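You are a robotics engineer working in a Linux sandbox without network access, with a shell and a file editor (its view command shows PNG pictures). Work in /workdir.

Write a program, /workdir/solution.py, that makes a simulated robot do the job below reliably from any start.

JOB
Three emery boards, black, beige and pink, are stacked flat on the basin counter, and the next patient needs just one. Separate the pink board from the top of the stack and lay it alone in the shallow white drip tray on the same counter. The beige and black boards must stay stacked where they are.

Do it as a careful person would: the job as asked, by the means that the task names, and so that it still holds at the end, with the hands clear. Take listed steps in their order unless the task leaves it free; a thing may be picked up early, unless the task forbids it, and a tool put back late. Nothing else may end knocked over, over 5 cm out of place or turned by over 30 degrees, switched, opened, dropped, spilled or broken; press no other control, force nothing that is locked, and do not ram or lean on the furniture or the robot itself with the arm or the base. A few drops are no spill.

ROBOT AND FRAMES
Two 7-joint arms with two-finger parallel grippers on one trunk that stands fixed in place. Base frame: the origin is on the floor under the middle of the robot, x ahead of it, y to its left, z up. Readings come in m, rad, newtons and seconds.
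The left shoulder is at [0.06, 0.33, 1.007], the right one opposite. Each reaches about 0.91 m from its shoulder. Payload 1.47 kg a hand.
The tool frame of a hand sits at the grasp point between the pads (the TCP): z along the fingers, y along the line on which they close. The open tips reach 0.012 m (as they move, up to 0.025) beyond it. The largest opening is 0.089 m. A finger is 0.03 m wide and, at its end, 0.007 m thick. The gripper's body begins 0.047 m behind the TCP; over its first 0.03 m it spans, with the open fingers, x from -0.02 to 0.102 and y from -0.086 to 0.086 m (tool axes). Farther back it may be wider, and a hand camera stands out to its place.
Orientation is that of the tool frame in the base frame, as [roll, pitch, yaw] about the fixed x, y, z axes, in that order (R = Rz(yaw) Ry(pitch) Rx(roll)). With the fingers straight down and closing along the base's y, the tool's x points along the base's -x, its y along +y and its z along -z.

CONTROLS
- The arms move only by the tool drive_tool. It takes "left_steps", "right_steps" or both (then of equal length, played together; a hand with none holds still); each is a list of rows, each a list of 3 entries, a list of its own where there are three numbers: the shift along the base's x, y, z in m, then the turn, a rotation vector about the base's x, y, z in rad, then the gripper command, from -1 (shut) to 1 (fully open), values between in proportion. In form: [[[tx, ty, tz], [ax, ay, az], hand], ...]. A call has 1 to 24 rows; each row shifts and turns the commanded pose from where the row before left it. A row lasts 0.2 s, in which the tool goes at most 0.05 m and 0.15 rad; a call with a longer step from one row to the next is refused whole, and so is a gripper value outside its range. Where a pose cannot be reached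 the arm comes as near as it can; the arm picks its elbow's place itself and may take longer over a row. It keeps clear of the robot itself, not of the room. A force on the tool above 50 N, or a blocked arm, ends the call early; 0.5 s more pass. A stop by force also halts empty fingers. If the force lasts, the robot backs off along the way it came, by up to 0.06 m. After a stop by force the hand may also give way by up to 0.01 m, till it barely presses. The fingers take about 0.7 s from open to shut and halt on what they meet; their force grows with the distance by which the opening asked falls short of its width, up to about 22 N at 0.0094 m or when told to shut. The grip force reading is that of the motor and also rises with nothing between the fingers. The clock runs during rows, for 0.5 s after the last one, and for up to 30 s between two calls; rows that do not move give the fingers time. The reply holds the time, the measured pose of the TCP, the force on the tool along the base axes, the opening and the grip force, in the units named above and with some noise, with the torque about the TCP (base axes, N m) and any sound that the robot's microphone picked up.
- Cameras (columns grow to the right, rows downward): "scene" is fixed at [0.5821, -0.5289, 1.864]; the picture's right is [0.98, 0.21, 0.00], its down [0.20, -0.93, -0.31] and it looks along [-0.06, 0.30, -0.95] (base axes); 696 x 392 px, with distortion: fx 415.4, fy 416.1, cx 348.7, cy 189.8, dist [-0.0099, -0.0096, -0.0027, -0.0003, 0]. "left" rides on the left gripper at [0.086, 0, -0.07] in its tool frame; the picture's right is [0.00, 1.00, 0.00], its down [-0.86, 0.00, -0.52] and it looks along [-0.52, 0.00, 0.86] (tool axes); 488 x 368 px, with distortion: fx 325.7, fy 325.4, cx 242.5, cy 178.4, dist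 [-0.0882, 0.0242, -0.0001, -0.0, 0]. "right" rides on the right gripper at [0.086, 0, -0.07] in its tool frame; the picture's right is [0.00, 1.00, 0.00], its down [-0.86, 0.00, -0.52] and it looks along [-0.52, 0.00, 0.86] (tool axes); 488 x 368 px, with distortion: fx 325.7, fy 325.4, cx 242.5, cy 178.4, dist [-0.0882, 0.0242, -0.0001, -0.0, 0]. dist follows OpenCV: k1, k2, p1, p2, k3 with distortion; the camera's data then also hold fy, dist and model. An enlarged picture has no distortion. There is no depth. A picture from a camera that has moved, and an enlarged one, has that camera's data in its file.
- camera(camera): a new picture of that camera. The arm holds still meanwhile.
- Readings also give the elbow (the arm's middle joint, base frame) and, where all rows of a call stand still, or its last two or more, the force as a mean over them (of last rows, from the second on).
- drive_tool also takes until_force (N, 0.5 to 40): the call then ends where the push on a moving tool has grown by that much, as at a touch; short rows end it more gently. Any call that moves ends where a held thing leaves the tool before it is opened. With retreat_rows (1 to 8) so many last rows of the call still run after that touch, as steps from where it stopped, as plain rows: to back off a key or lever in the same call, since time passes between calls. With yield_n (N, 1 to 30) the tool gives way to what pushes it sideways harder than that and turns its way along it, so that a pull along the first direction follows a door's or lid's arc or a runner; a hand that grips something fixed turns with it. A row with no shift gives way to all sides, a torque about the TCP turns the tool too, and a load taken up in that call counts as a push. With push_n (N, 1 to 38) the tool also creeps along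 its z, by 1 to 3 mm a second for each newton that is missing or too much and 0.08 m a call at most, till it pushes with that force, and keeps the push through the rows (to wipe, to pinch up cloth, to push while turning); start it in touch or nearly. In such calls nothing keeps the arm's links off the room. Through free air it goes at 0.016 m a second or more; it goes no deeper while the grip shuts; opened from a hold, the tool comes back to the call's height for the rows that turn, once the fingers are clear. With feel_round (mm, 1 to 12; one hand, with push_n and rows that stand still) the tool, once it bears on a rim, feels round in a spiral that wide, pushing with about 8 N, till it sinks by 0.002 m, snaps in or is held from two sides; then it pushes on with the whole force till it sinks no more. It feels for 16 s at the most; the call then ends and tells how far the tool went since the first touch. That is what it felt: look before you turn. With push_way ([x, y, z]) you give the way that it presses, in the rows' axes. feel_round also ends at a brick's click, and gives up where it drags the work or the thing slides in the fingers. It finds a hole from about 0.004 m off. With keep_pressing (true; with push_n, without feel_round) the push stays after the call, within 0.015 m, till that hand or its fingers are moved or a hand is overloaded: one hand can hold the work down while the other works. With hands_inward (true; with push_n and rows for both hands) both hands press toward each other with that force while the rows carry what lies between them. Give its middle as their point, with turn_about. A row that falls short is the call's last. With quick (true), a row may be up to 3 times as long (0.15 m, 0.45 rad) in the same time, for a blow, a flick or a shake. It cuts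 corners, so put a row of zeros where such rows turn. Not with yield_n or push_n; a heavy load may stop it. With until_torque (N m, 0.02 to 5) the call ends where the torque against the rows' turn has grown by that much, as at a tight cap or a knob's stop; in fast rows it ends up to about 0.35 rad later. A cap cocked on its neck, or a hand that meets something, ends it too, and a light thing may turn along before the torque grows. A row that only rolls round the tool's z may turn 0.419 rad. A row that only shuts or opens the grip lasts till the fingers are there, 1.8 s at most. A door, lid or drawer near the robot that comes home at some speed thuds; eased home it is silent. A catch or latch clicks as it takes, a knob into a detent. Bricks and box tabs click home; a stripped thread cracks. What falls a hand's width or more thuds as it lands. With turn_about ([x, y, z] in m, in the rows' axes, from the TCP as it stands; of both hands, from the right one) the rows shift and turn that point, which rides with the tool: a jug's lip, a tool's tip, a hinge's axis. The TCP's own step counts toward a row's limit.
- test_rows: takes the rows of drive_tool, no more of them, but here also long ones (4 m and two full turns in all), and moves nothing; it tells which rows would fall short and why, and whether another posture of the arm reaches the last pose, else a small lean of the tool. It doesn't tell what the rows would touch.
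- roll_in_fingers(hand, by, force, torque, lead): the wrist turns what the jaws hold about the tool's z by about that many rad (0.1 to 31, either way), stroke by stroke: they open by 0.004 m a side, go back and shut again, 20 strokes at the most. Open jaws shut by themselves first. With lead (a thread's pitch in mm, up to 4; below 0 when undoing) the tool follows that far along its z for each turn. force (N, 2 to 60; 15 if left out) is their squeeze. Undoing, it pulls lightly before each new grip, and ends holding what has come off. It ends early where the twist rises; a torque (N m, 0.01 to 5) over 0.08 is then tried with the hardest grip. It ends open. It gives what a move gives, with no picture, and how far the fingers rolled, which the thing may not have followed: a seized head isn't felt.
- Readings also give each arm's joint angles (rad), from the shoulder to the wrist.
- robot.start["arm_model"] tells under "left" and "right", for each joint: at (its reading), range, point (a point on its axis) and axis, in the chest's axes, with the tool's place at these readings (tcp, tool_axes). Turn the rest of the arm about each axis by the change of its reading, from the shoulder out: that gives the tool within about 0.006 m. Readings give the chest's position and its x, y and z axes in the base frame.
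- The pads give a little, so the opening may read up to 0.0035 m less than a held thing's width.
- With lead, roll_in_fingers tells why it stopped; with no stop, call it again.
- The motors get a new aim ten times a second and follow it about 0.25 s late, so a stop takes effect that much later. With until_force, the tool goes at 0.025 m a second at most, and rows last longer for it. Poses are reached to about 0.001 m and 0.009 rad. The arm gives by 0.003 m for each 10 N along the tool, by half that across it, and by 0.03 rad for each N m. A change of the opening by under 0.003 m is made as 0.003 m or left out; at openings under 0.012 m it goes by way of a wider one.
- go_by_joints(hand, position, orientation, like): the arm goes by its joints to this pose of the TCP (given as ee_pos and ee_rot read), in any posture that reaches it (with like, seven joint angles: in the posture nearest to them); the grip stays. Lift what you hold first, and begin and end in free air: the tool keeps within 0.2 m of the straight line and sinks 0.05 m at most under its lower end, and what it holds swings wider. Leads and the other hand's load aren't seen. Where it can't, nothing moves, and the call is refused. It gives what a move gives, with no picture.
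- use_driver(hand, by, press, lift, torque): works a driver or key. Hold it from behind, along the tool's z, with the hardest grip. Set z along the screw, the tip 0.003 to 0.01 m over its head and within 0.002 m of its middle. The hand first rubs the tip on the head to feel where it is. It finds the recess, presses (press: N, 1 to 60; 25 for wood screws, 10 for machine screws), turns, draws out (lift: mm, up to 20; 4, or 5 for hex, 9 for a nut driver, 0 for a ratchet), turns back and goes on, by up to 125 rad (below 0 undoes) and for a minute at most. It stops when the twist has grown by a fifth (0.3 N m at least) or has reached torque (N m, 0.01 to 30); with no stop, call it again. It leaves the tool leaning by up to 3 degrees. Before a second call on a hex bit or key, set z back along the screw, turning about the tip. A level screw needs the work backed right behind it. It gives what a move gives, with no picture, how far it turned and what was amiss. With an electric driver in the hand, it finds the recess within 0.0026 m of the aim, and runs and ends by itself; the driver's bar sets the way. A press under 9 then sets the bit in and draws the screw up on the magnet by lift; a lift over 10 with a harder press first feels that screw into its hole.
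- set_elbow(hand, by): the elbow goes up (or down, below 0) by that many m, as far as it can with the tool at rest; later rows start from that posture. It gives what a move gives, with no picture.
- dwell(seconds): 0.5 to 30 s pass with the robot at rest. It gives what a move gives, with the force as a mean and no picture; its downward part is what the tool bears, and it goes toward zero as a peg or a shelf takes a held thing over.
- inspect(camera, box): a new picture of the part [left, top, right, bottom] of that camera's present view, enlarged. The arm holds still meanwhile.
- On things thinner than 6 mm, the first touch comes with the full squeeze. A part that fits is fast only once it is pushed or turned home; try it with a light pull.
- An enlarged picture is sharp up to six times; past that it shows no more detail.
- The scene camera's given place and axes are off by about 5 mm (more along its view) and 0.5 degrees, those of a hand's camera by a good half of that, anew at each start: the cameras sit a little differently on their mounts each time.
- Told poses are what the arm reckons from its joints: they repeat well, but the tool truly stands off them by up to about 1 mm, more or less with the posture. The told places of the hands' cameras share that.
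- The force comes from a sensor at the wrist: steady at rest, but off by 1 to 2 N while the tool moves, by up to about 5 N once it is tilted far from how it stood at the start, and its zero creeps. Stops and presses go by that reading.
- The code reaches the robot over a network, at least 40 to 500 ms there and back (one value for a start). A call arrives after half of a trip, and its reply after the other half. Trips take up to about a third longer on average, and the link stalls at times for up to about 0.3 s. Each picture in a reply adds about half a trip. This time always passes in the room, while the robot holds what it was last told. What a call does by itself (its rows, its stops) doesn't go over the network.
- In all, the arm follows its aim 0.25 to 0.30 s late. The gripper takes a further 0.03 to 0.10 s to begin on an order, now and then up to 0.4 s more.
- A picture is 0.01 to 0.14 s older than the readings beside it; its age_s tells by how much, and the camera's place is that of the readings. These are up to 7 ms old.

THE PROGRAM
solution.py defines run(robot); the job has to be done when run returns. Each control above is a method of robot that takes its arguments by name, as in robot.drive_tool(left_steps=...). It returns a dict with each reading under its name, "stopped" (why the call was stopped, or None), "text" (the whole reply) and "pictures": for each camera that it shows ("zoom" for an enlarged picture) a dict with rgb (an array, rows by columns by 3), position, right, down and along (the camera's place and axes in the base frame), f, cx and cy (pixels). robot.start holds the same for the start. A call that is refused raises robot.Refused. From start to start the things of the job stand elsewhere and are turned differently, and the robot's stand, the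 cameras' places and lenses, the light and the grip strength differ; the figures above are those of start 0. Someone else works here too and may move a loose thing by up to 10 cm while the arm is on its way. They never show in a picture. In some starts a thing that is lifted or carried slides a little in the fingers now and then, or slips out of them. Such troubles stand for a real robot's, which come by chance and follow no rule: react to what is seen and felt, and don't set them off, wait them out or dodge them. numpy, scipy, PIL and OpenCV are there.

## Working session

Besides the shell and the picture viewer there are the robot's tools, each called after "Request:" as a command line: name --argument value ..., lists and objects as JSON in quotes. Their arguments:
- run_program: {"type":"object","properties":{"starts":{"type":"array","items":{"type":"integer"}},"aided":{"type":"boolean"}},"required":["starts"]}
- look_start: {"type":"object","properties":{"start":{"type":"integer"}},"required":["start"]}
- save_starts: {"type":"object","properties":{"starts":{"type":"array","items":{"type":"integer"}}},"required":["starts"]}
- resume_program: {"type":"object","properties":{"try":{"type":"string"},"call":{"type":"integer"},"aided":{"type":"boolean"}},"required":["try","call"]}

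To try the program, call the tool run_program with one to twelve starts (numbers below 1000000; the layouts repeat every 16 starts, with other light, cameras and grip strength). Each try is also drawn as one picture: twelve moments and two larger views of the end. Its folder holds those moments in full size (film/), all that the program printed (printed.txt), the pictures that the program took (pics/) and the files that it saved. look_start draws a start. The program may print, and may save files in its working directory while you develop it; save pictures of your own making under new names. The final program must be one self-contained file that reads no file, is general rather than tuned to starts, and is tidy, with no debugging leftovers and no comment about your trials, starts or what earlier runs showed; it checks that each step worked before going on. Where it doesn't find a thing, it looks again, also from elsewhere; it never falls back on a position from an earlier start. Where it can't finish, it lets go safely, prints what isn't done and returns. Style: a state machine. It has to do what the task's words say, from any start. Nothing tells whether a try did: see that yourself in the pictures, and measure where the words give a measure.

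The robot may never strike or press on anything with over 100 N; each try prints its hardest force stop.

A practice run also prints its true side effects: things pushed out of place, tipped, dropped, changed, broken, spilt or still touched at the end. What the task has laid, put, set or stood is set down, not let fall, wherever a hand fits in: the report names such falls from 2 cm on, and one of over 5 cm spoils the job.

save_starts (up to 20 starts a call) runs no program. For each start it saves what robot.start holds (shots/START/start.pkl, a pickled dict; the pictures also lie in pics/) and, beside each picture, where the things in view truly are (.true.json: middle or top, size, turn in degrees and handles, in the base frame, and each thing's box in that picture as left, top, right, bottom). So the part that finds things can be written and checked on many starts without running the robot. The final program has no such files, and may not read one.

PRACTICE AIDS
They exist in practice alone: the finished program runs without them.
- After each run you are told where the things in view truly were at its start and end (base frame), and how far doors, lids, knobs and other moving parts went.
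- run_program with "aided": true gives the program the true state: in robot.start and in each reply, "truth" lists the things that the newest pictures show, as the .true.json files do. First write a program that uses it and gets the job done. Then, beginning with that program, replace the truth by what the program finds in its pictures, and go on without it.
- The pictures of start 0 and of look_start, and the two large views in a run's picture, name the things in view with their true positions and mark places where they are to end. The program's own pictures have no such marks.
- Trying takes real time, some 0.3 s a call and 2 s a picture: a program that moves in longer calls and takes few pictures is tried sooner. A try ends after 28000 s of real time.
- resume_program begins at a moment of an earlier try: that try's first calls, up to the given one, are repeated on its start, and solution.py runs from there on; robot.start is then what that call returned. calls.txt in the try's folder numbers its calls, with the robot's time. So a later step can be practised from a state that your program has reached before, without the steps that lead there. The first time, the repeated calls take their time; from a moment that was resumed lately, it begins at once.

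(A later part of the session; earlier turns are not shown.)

View /workdir/my/scene0.png

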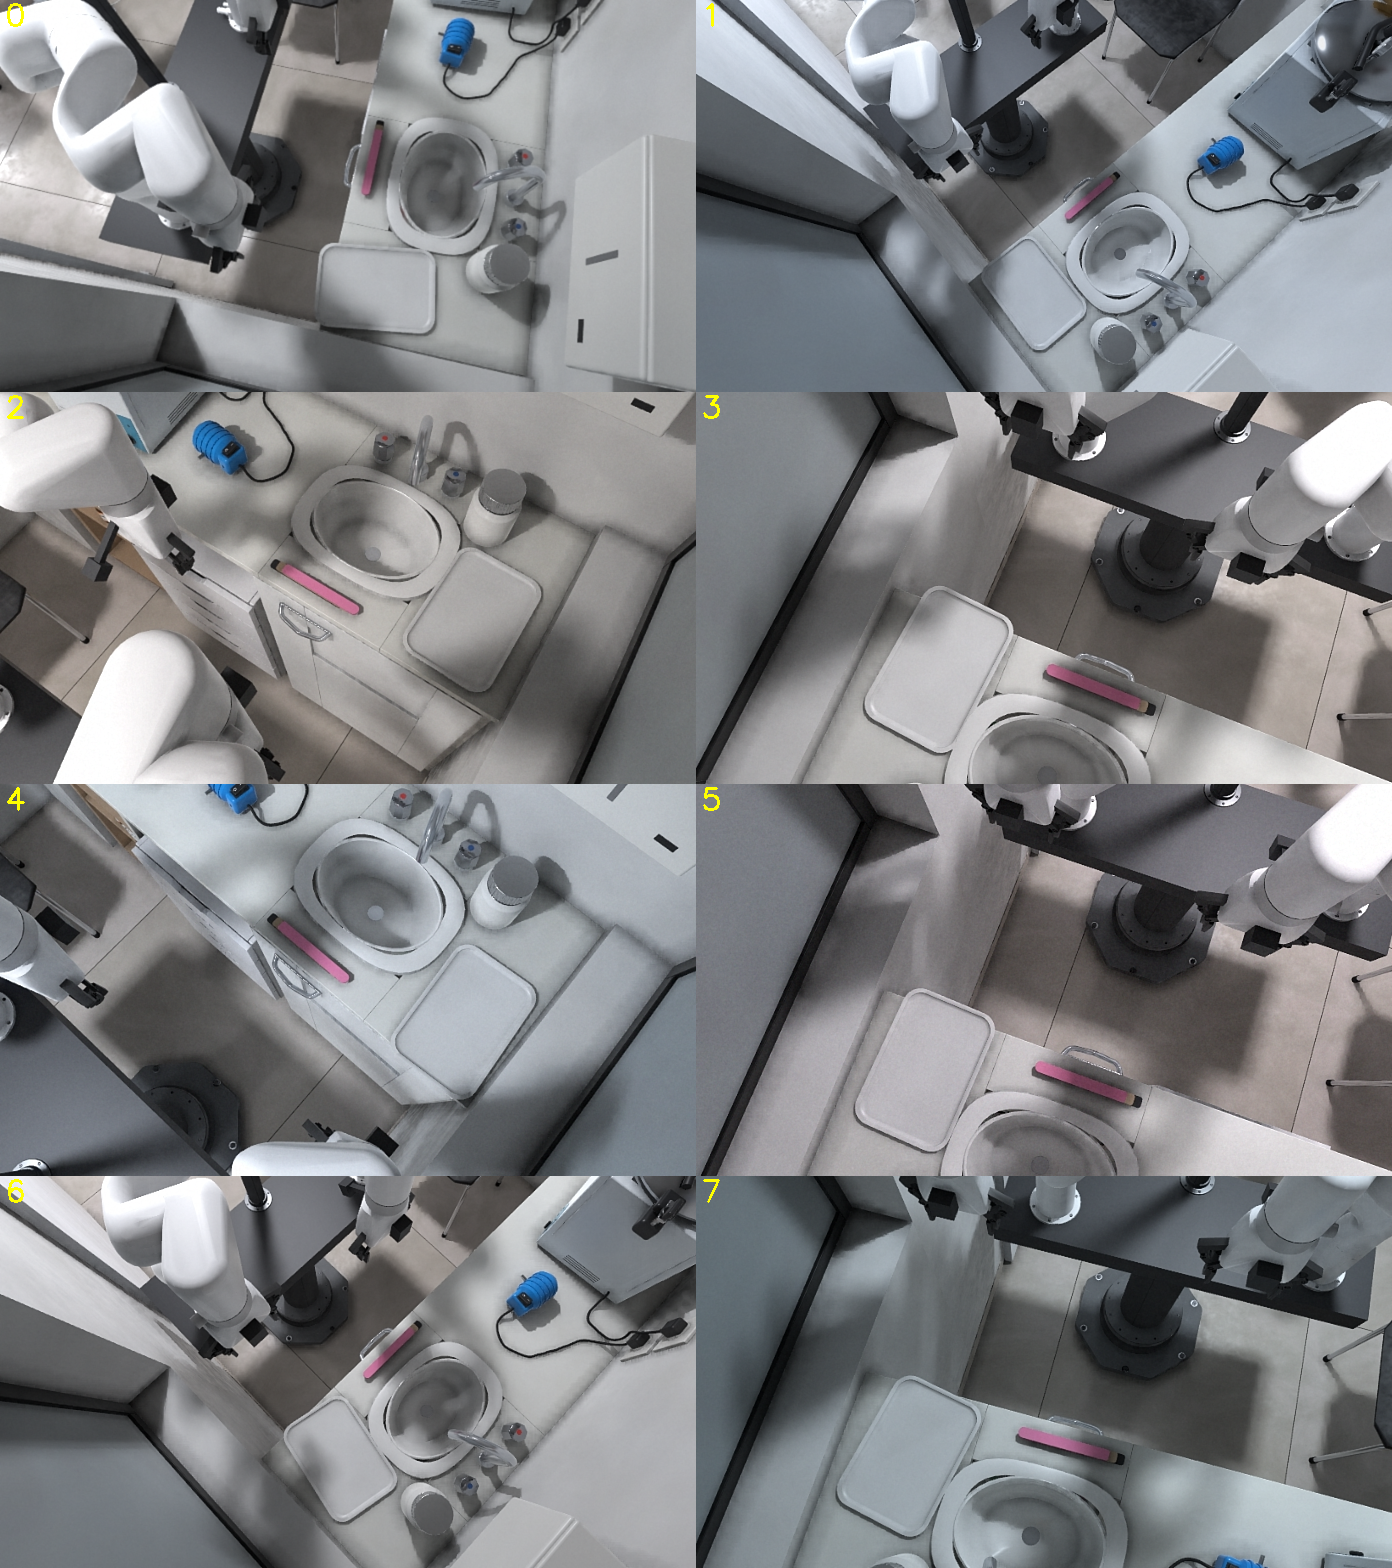

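View /workdir/my/scene1.png

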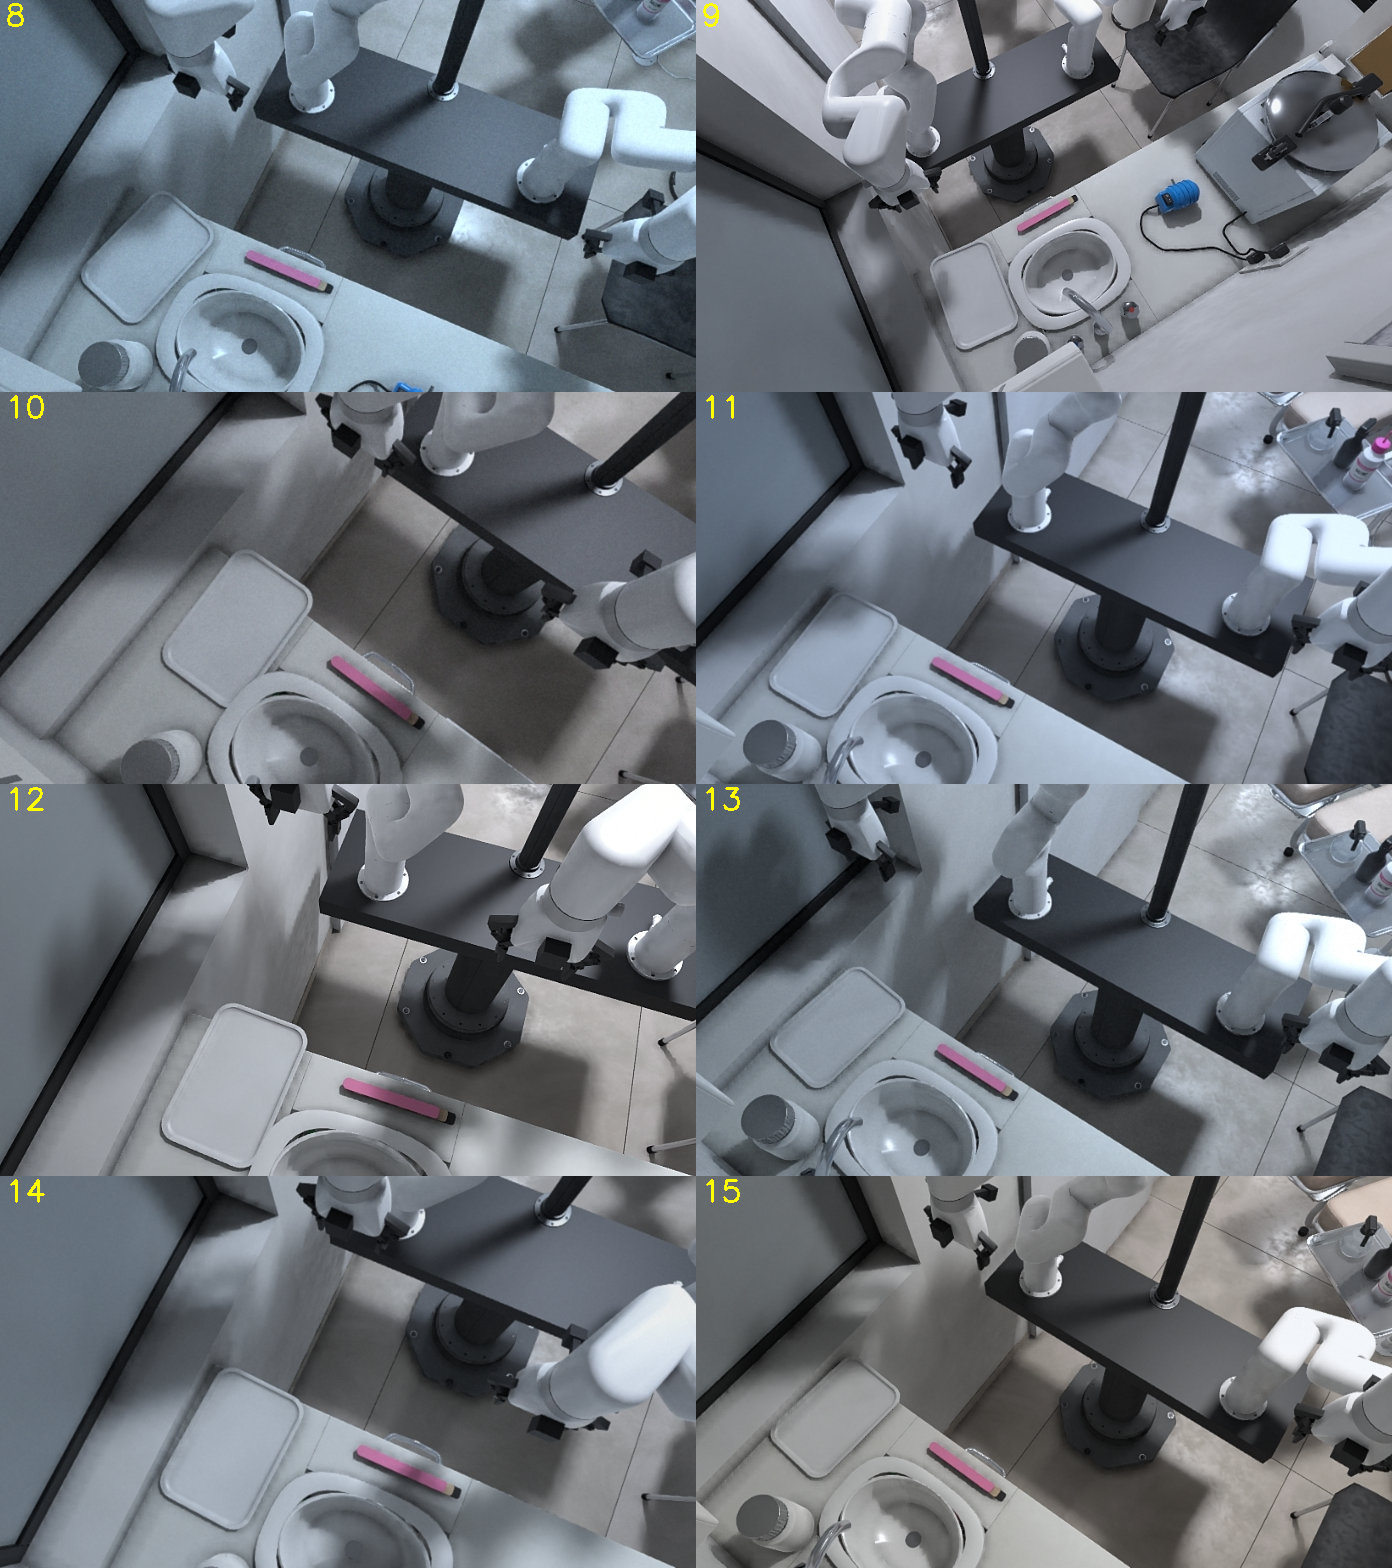

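View /workdir/my/right.png

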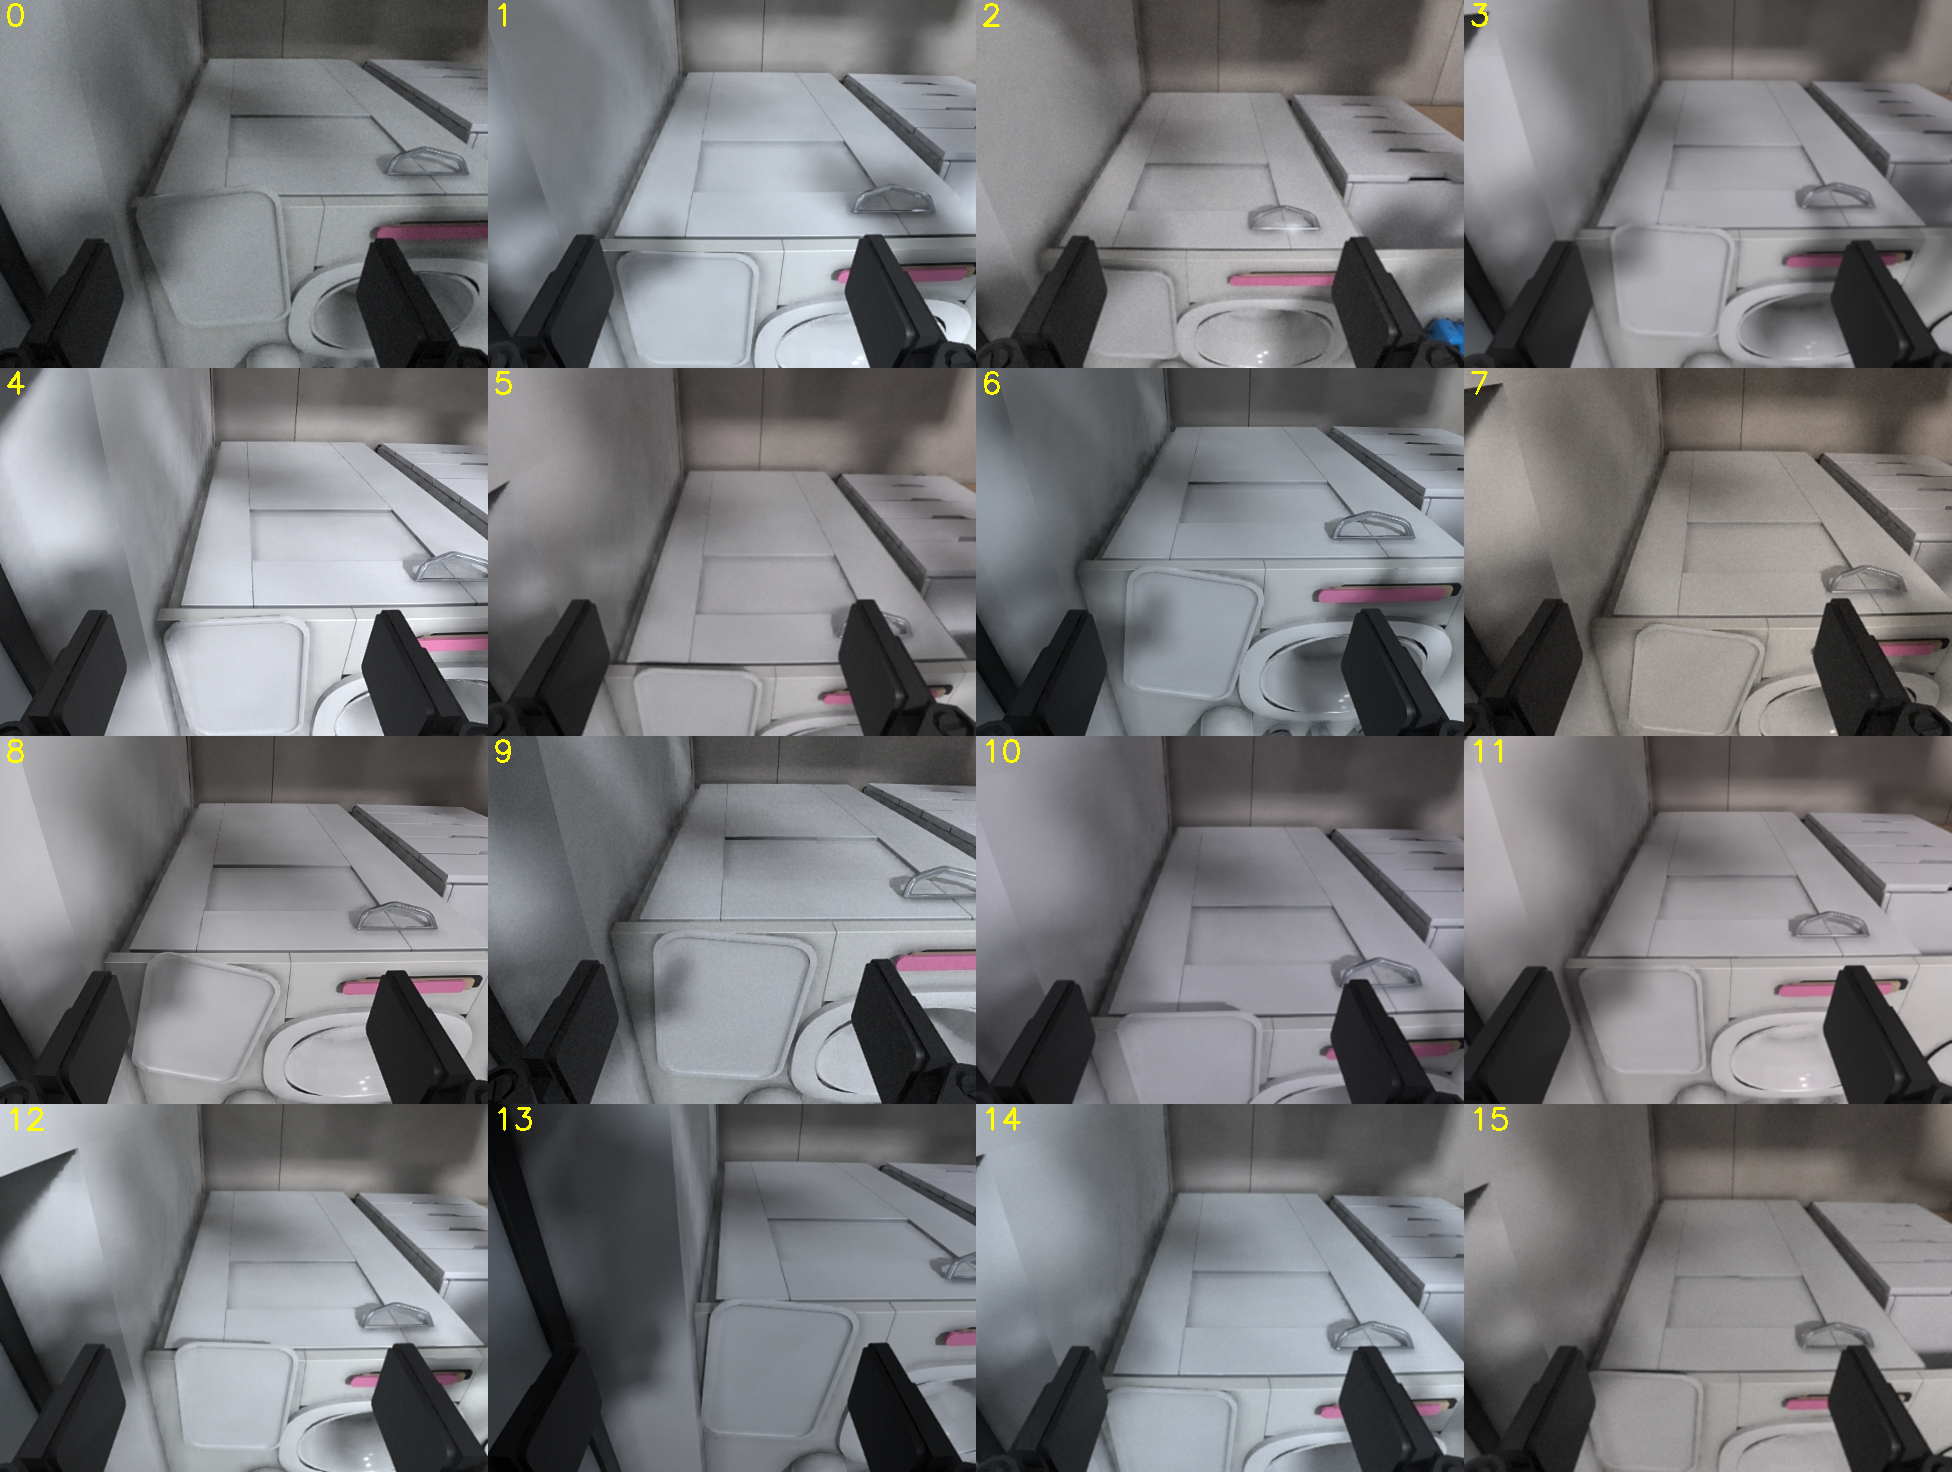

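View /workdir/my/left.png

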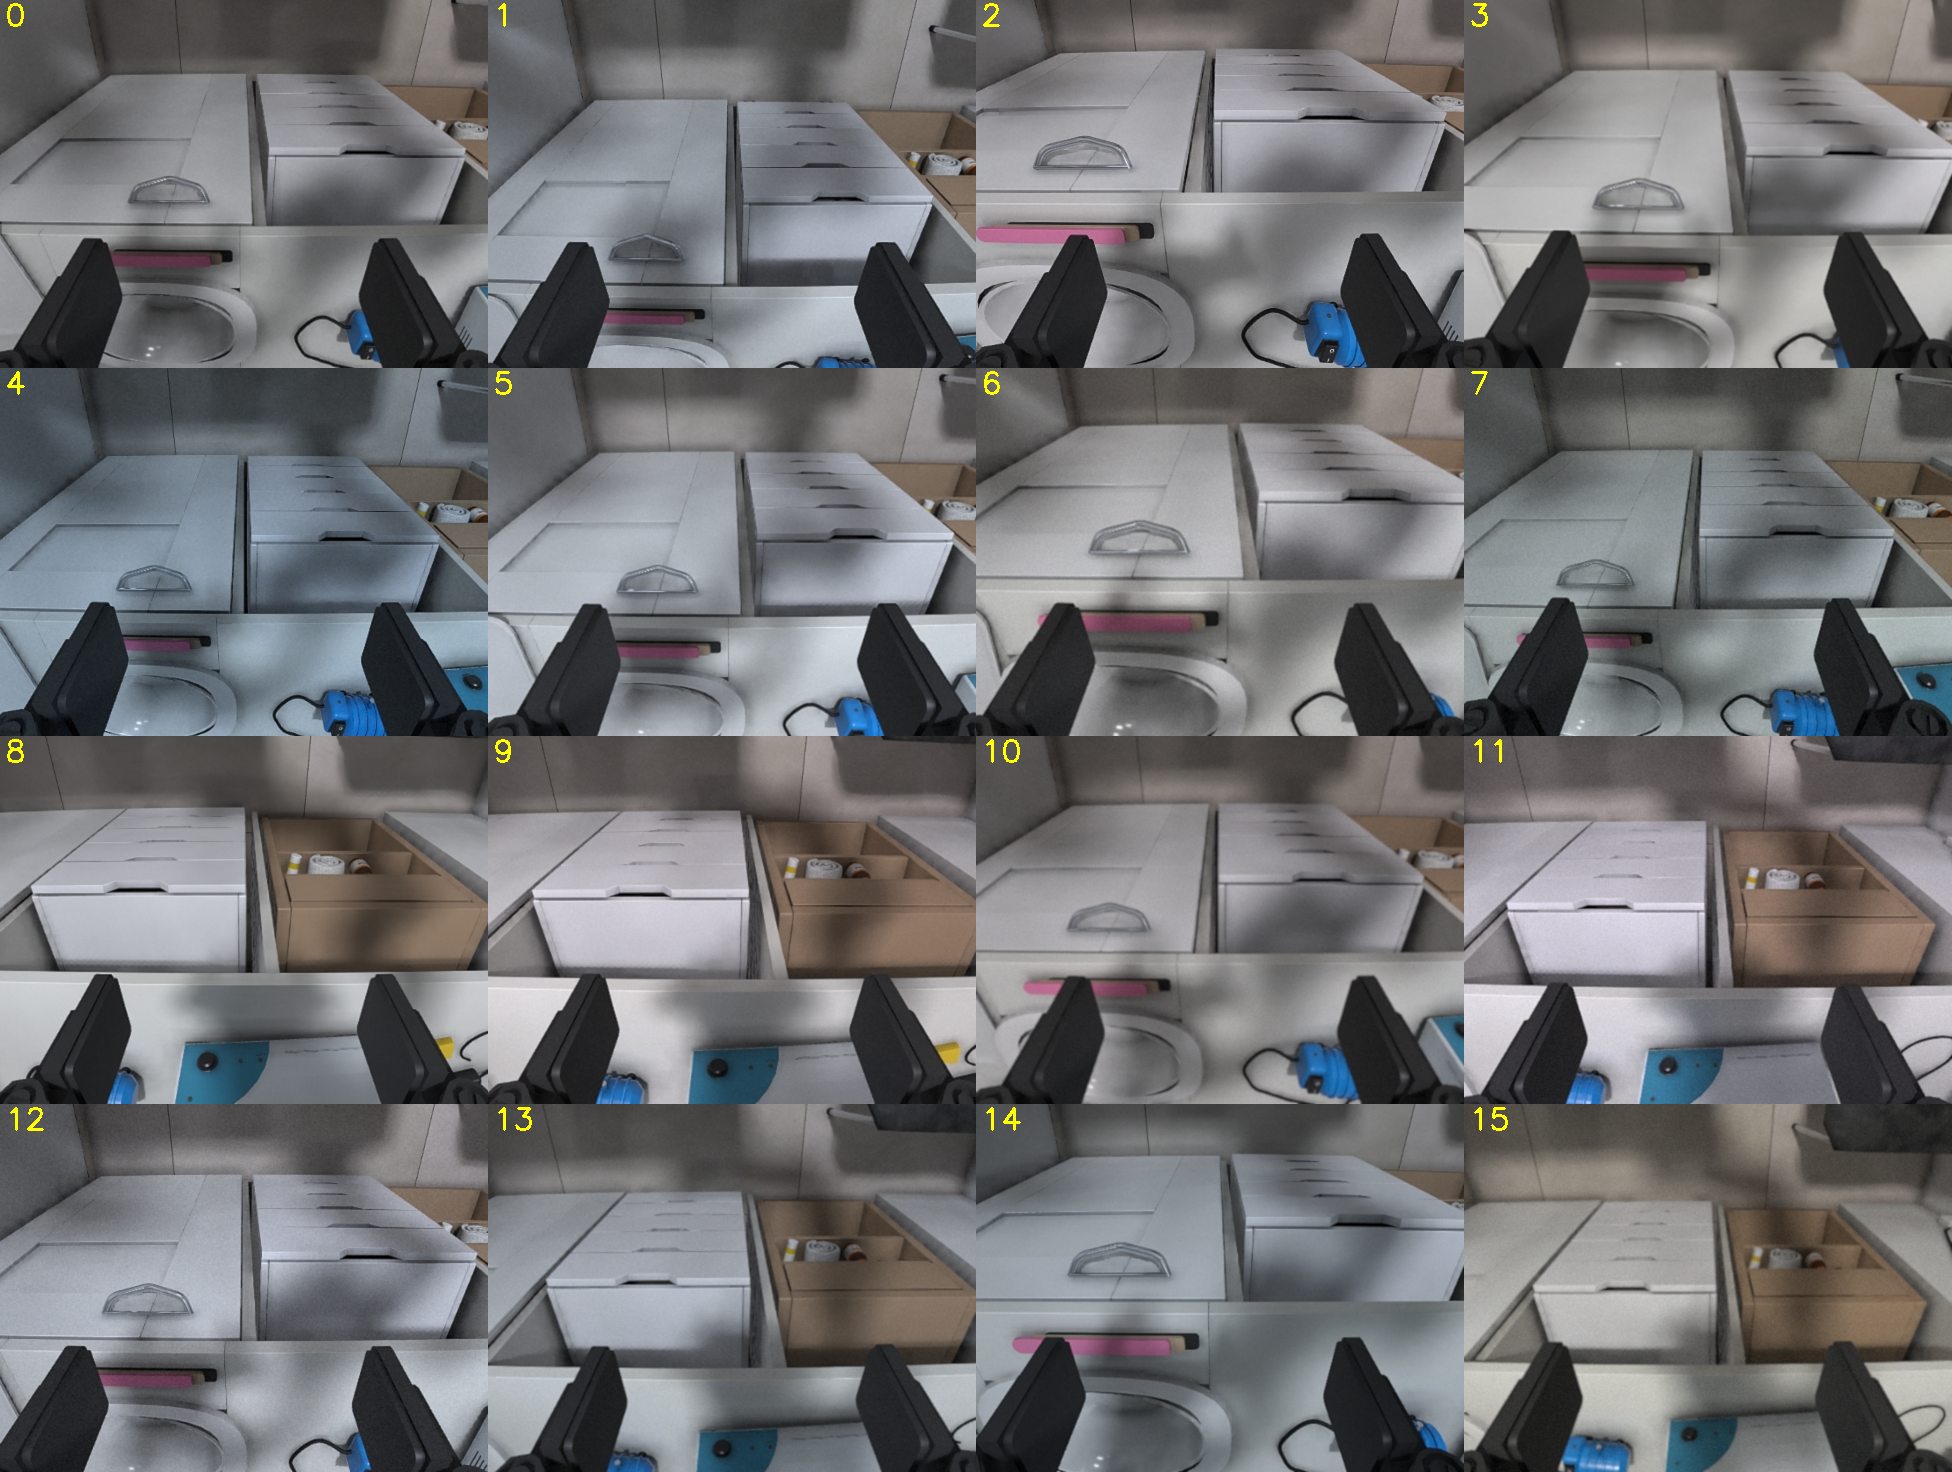

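```bash
cd /workdir; cat > my/util.py <<'E'
import pickle,json,cv2,numpy as np
def load(s):
    d=pickle.load(open(f'/workdir/shots/{s}/start.pkl','rb'))
    t=json.load(open(f'/workdir/shots/{s}/pics/000_scene.true.json'))['things']
    pink=[o for o in t if o['name']=='emery board' and o['centre'][2]>0.94][0]
    mat=[o for o in t if o['name']=='drip mat'][0]
    return d,pink,mat
def project(p,P):
    d=np.asarray(P,float)-p['position']
    z=d@p['along'];x=d@p['right']/z;y=d@p['down']/z
    k1,k2,p1,p2,k3=p.get('dist',np.zeros(5))
    r=x*x+y*y;g=1+r*(k1+r*(k2+r*k3))
    u=x*g+2*p1*x*y+p2*(r+2*x*x);v=y*g+p1*(r+2*y*y)+2*p2*x*y
    return np.stack([p['f']*u+p['cx'],p.get('fy',p['f'])*v+p['cy']],-1)
def ray(p,uv):
    K=np.array([[p['f'],0,p['cx']],[0,p.get('fy',p['f']),p['cy']],[0,0,1]])
    n=cv2.undistortPoints(np.array(uv,float).reshape(-1,1,2),K,np.array(p.get('dist',np.zeros(5)),float)).reshape(-1,2)
    return n[:,:1]*p['right']+n[:,1:]*p['down']+p['along']
def ortho(p,x0,x1,y0,y1,z,res):
    X,Y=np.meshgrid(np.arange(x0,x1,res),np.arange(y1,y0,-res))
    uv=project(p,np.stack([X,Y,np.full_like(X,z)],-1)).astype(np.float32)
    return cv2.remap(p['rgb'],uv[...,0],uv[...,1],cv2.INTER_CUBIC)
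def tri(obs):
    A=np.zeros((3,3));b=np.zeros(3)
    for s,cam,uv in obs:
        d,pink,mat=load(s);p=d['pictures'][cam]
        off=np.array([pink['centre'][0]-0.56,pink['centre'][1]+0.16,0])
        r=ray(p,uv)[0];r/=np.linalg.norm(r);M=np.eye(3)-np.outer(r,r)
        A+=M;b+=M@(p['position']-off)
    return np.linalg.solve(A,b)
E
cd my; python3 -c "
from util import *
ims=[]
for s in range(16):
    d,pink,mat=load(s);c=pink['centre']
    im=ortho(d['pictures']['scene'],c[0]-0.3,c[0]+0.4-1e-6,c[1]-0.55+1e-6,c[1]+0.2,0.935,0.0015)[:,:,::-1].copy()
    cv2.putText(im,str(s),(5,25),0,1,(0,255,255),2)
    ims.append(im); print(s,np.round(np.array(mat['top'][:2])-c[:2],3),mat['yaw'])
cv2.imwrite('ortho.png',np.vstack([np.hstack(ims[i*4:i*4+4]) for i in range(4)]))
print('sill front near corner',tri([(0,'scene',(173,297)),(3,'scene',(260,45)),(5,'scene',(241,51)),(12,'scene',(246,84)),(11,'scene',(208,90)),(15,'scene',(236,85)),(6,'scene',(205,199))]))
print('sill far corner',tri([(2,'scene',(598,138)),(4,'scene',(614,145))]))
print('counter corner',tri([(2,'scene',(497,328)),(4,'scene',(467,318)),(3,'scene',(196,195)),(5,'scene',(184,205))]))
print('jar top',tri([(0,'scene',(507,266)),(2,'scene',(502,97)),(4,'scene',(512,95)),(8,'scene',(105,364)),(15,'scene',(67,343))]))
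"
```

```text
0 [ 0.066 -0.285] 8.0
1 [ 0.092 -0.277] -1.0
2 [ 0.113 -0.269] -1.0
3 [ 0.066 -0.26 ] -5.0
4 [ 0.087 -0.295] 4.0
5 [ 0.071 -0.269] -3.0
6 [ 0.094 -0.262] -11.0
7 [ 0.09  -0.264] 169.0
8 [ 0.086 -0.281] -16.0
9 [ 0.093 -0.273] -6.0
10 [ 0.056 -0.258] 2.0
11 [ 0.087 -0.285] 2.0
12 [ 0.056 -0.262] -2.0
13 [ 0.076 -0.3  ] 174.0
14 [ 0.088 -0.293] -3.0
15 [ 0.068 -0.305] 176.0
sill front near corner [ 0.2319871  -0.54555447  0.98988919]
sill far corner [ 0.90606828 -0.54163694  1.03114542]
counter corner [ 0.51827516 -0.54674184  0.97153079]
jar top [ 0.85840438 -0.35742855  1.06206398]
```

View /workdir/my/ortho.png

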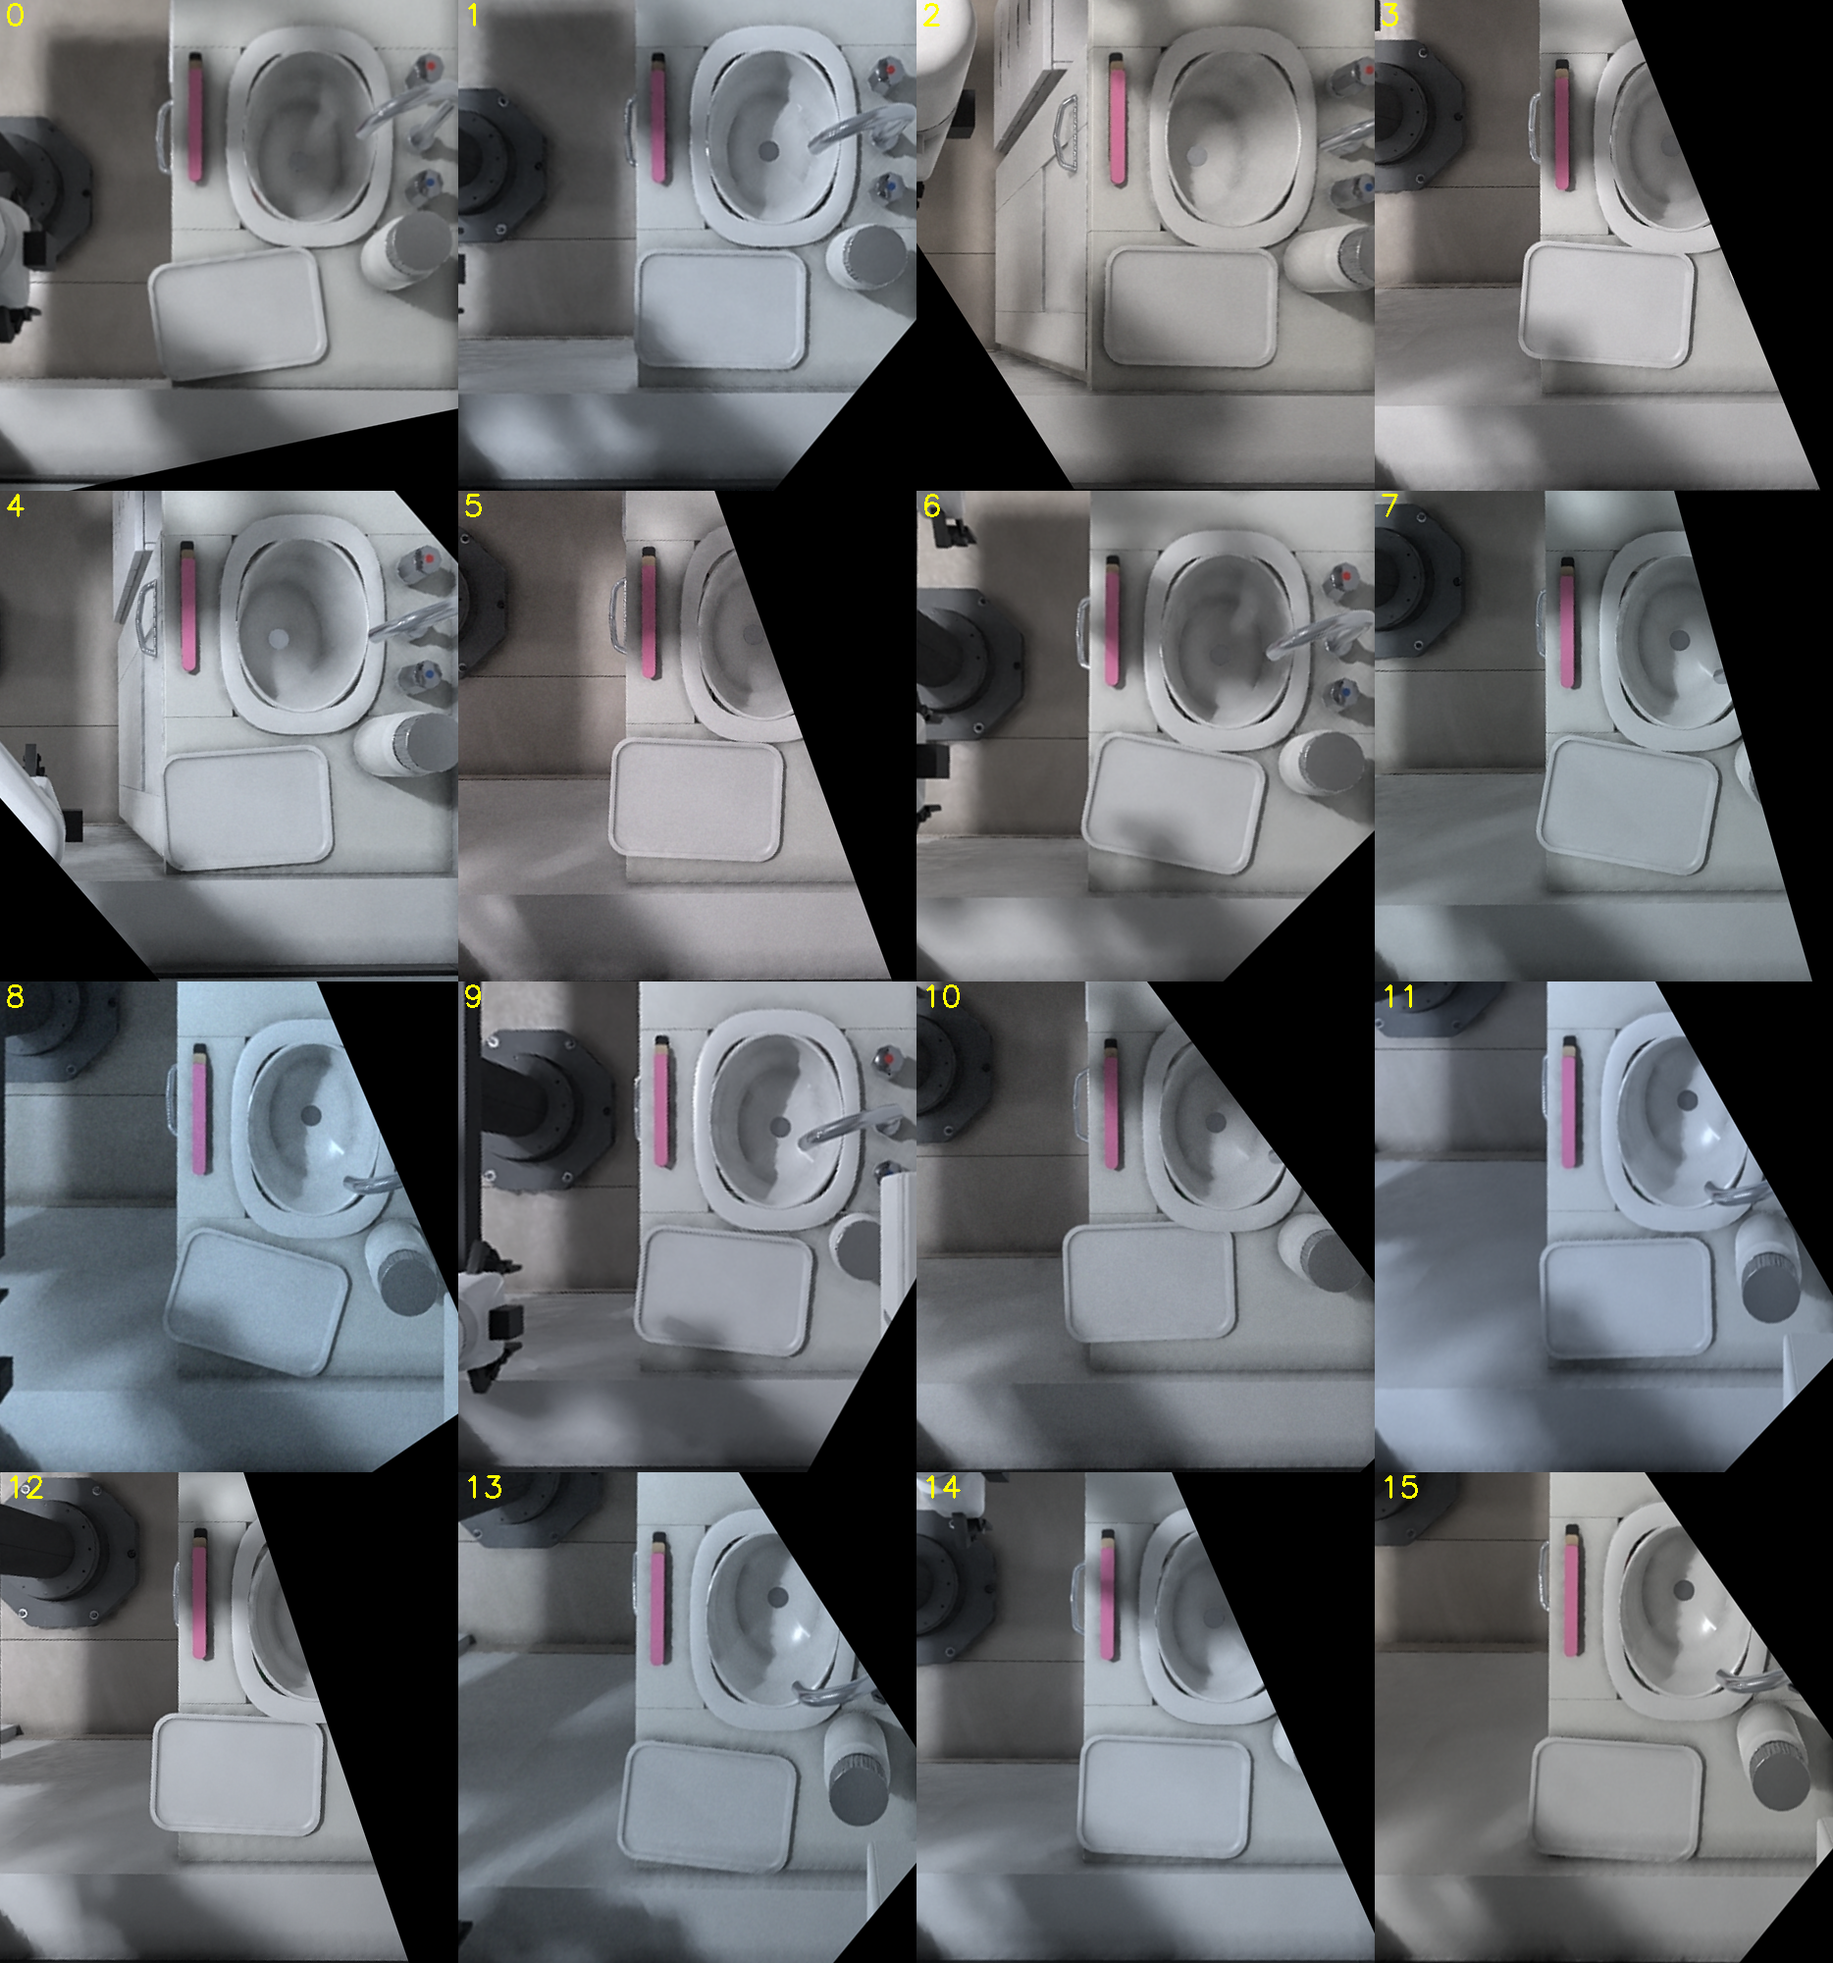

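```bash
cd /workdir; cat > my/exp_head.py <<'E'
import numpy as np, pickle
from scipy.spatial.transform import Rotation as Rot
def down(h):
    x=np.array([np.cos(h),np.sin(h),0]);z=np.array([0,0,-1.])
    return Rot.from_matrix(np.stack([x,np.cross(z,x),z],1))
class A:
    def __init__(s,robot):
        s.robot=robot;s.r=robot.start;s.g=1.;s.log=[]
    @property
    def p(s): return np.array(s.r['right_ee_pos'])
    @property
    def R(s): return Rot.from_euler('xyz',s.r['right_ee_rot'])
    def show(s,t=''):
        r=s.r;print(t,r['time_s'],r['right_ee_pos'],r['right_ee_rot'],r['right_force'],r['right_ft_torque'],r['right_opening'],r['right_finger_force'],r['stopped'])
    def drive(s,rows,**k):
        s.r=s.robot.drive_tool(right_steps=rows,**k);return s.r
    def move(s,p,h=None,step=0.04,turn=0.14,still=0,**k):
        d=np.array(p)-s.p;w=np.zeros(3) if h is None else (down(h)*s.R.inv()).as_rotvec()
        n=int(max(1,np.ceil(np.linalg.norm(d)/step),np.ceil(np.linalg.norm(w)/turn)));n=min(n,24-still)
        return s.drive([[(d/n).tolist(),(w/n).tolist(),s.g]]*n+[[[0,0,0],[0,0,0],s.g]]*still,**k)
    def grip(s,o,n=3):
        s.g=float(np.clip(2*o/0.089-1,-1,1));return s.drive([[[0,0,0],[0,0,0],s.g]]*n)
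    def pic(s,c,tag):
        r=s.robot.camera(camera=c);s.log.append((tag,c,r));pickle.dump(s.log,open('log.pkl','wb'));return r
def pink(r):
    t=r['truth'];t=t['things'] if isinstance(t,dict) else t
    return max([o for o in t if o['name']=='emery board'],key=lambda o:o['centre'][2])
E
cat my/exp_head.py - > solution.py <<'E'
def run(robot):
    a=A(robot);print(robot.start['truth'])
    c=np.array(pink(robot.start)['centre']);H=-np.pi/2
    a.move(c+[0,-0.02,0.16],H);print(a.r['text'],a.r.keys(),a.r['pictures'].keys());a.pic('right','high');a.pic('scene','high')
    a.move(c+[0,-0.02,0.08],H);a.show();r=a.pic('right','mid');print(r['text'],r.keys())
    spot=c+[0.0,-0.12,0]
    for o in [0.0,0.01,0.016,0.02,0.03,0.04]:
        a.grip(o);a.show('grip')
        a.move([spot[0],spot[1],0.964],H);a.show('above')
        a.move([spot[0],spot[1],0.945],step=0.001,until_force=3);a.show('touch')
        if o==0: print(a.r['text'])
        a.r=robot.dwell(seconds=0.5);a.show('dwell')
        for i in range(3):
            a.drive([[[0,0,0.0004],[0,0,0],a.g]]+[[[0,0,0],[0,0,0],a.g]]*3);a.show('  up')
        if o in(0.02,): a.pic('right','touch')
        a.move([spot[0],spot[1],0.97],H)
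    a.move(c+[0,0,0.045],H);a.grip(0.034);a.pic('right','over');a.pic('scene','over');print(a.r['text'])
E
```

```text
(no output)
```

Request:
run_program --starts '[0]' --aided true

```text
start 0: the program ran to its end; ended at 89 s after 58 calls; force stops 0; side effects: none; picture: runs/002_start0/film.png
truly, at the start (base frame, m): emery board middle [0.56, -0.16, 0.941], turned -90.0 degrees; drip mat top [0.626, -0.445, 0.934], turned 8.0 degrees; drip tray middle [0.626, -0.445, 0.934], turned 8.0 degrees; emery board middle [0.56, -0.13, 0.932], turned -90.0 degrees; emery board middle [0.56, -0.145, 0.937], turned -90.0 degrees
truly, at the end (base frame, m): emery board middle [0.56, -0.16, 0.941], turned -90.0 degrees; drip mat top [0.626, -0.445, 0.934], turned 8.0 degrees; emery board middle [0.56, -0.145, 0.937], turned -90.0 degrees; emery board middle [0.56, -0.13, 0.932], turned -90.0 degrees; drip tray middle [0.626, -0.445, 0.934], turned 8.0 degrees; hot tap middle [0.9, -0.093, 0.966], turned to 0.0 degrees (shut 0.0, open 120.0); air pump power switch middle [0.703, 0.159, 0.992], turned to -10.0 degrees (shut -10.0, open 10.0); cold tap middle [0.9, -0.26, 0.966], turned to 0.0 degrees (shut 0.0, open 120.0); cotton jar middle [0.86, -0.362, 1.001], turned -90.0 degrees; cotton jar lid middle [0.86, -0.362, 1.06], turned -90.0 degrees; air pump middle [0.7, 0.2, 0.966], turned -98.0 degrees; air pump cord middle [0.823, 0.148, 0.941]
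truly, parts that move: cold tap turns from 0 (shut) to 120 (open) degrees: 0 at the start, 0 to 0 on the way, 0 at the end; hot tap turns from 0 (shut) to 120 (open) degrees: 0 at the start, 0 to 0 on the way, 0 at the end; air pump power switch turns from -10 (shut) to 10 (open) degrees: -10 at the start, -10 to -10 on the way, -10 at the end
 0.01] 0.03 0.1 None
touch 64.0 [0.56, -0.2804, 0.9562] [-3.136, -0.005, -1.573] [0.2, -0.6, 0.7] [0.08, 0.03, 0.01] 0.03 0.0 stopped in row 10 (right hand): the force on the tool changed by as much as was asked; the commanded pose now lies on the row's line, as far along as the tool got
dwell 65.3 [0.56, -0.2804, 0.9562] [-3.136, -0.005, -1.573] [0.1, -0.5, 0.3] [0.06, 0.03, 0.01] 0.03 0.0 None
  up 66.9 [0.56, -0.2804, 0.9562] [-3.136, -0.005, -1.573] [0.1, -0.5, 0.5] [0.06, 0.03, 0.01] 0.03 0.0 None
  up 68.5 [0.5602, -0.2801, 0.9569] [-3.136, -0.005, -1.573] [-0.2, -0.5, 0.2] [0.07, -0.02, 0.01] 0.03 0.1 None
  up 70.2 [0.5602, -0.2801, 0.9569] [-3.136, -0.005, -1.573] [-0.2, -0.4, 0.3] [0.05, -0.02, 0.01] 0.03 0.1 None
grip 73.0 [0.5601, -0.2799, 0.9703] [3.138, 0.002, -1.566] [0.2, -0.5, -0.1] [0.08, 0.02, 0.0] 0.04 0.1 None
above 74.0 [0.5591, -0.28, 0.9637] [3.14, 0.002, -1.574] [0.4, -0.7, 0.1] [0.09, 0.05, 0.0] 0.04 0.1 None
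touch 77.2 [0.5601, -0.2797, 0.9555] [3.14, 0.002, -1.574] [-0.4, -0.6, 0.8] [0.07, -0.01, 0.0] 0.04 0.1 stopped in row 12 (right hand): the force on the tool changed by as much as was asked; the commanded pose now lies on the row's line, as far along as the tool got
dwell 78.5 [0.5602, -0.2796, 0.9555] [3.14, 0.002, -1.574] [-0.2, -0.8, 0.6] [0.08, -0.02, 0.0] 0.04 0.1 None
  up 80.1 [0.5602, -0.2796, 0.9555] [3.14, 0.002, -1.574] [-0.2, -0.8, 0.5] [0.07, -0.03, -0.01] 0.04 0.0 None
  up 81.7 [0.5592, -0.2798, 0.9562] [3.14, 0.002, -1.574] [0.3, -0.4, 0.0] [0.05, 0.04, -0.01] 0.04 0.1 None
  up 83.3 [0.5592, -0.2798, 0.9562] [3.14, 0.002, -1.574] [0.3, -0.5, 0.0] [0.07, 0.04, -0.01] 0.04 0.1 None
time_s: 87.9
left_ee_pos: [0.3189, -0.0318, 1.194]
left_ee_rot: [3.141, 0.0, -3.141]
left_force: [-0.4, -0.3, -0.1]
left_mean force: [-0.25, -0.16, -0.16]
left_ft_torque: [0.03, -0.05, 0.01]
left_opening: 0.0888
left_finger_force: 0.0
left_joint angles: [0.953, -0.019, -0.003, 1.403, 0.0, 1.758, -2.19]
left_elbow: [0.087, 0.2921, 1.3011]
right_ee_pos: [0.56, -0.16, 0.9858]
right_ee_rot: [-3.141, -0.005, -1.573]
right_force: [-0.1, -0.7, 0.0]
right_mean force: [-0.04, -0.61, 0.06]
right_ft_torque: [0.1, -0.01, 0.01]
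right_opening: 0.0339
right_finger_force: 0.0
right_joint angles: [-0.641, 0.37, 1.131, 1.747, -0.358, 1.253, 2.152]
right_elbow: [0.19, -0.368, 1.272]
right joints allow a turn about the tool's z of: [1.047, -5.585]
chest position: [0.0001, -0.0001, 1.0069]
chest axes: [[1.0, 0.0, 0.0], [0.0, 1.0, 0.0], [0.0, 0.0, 1.0]]
```

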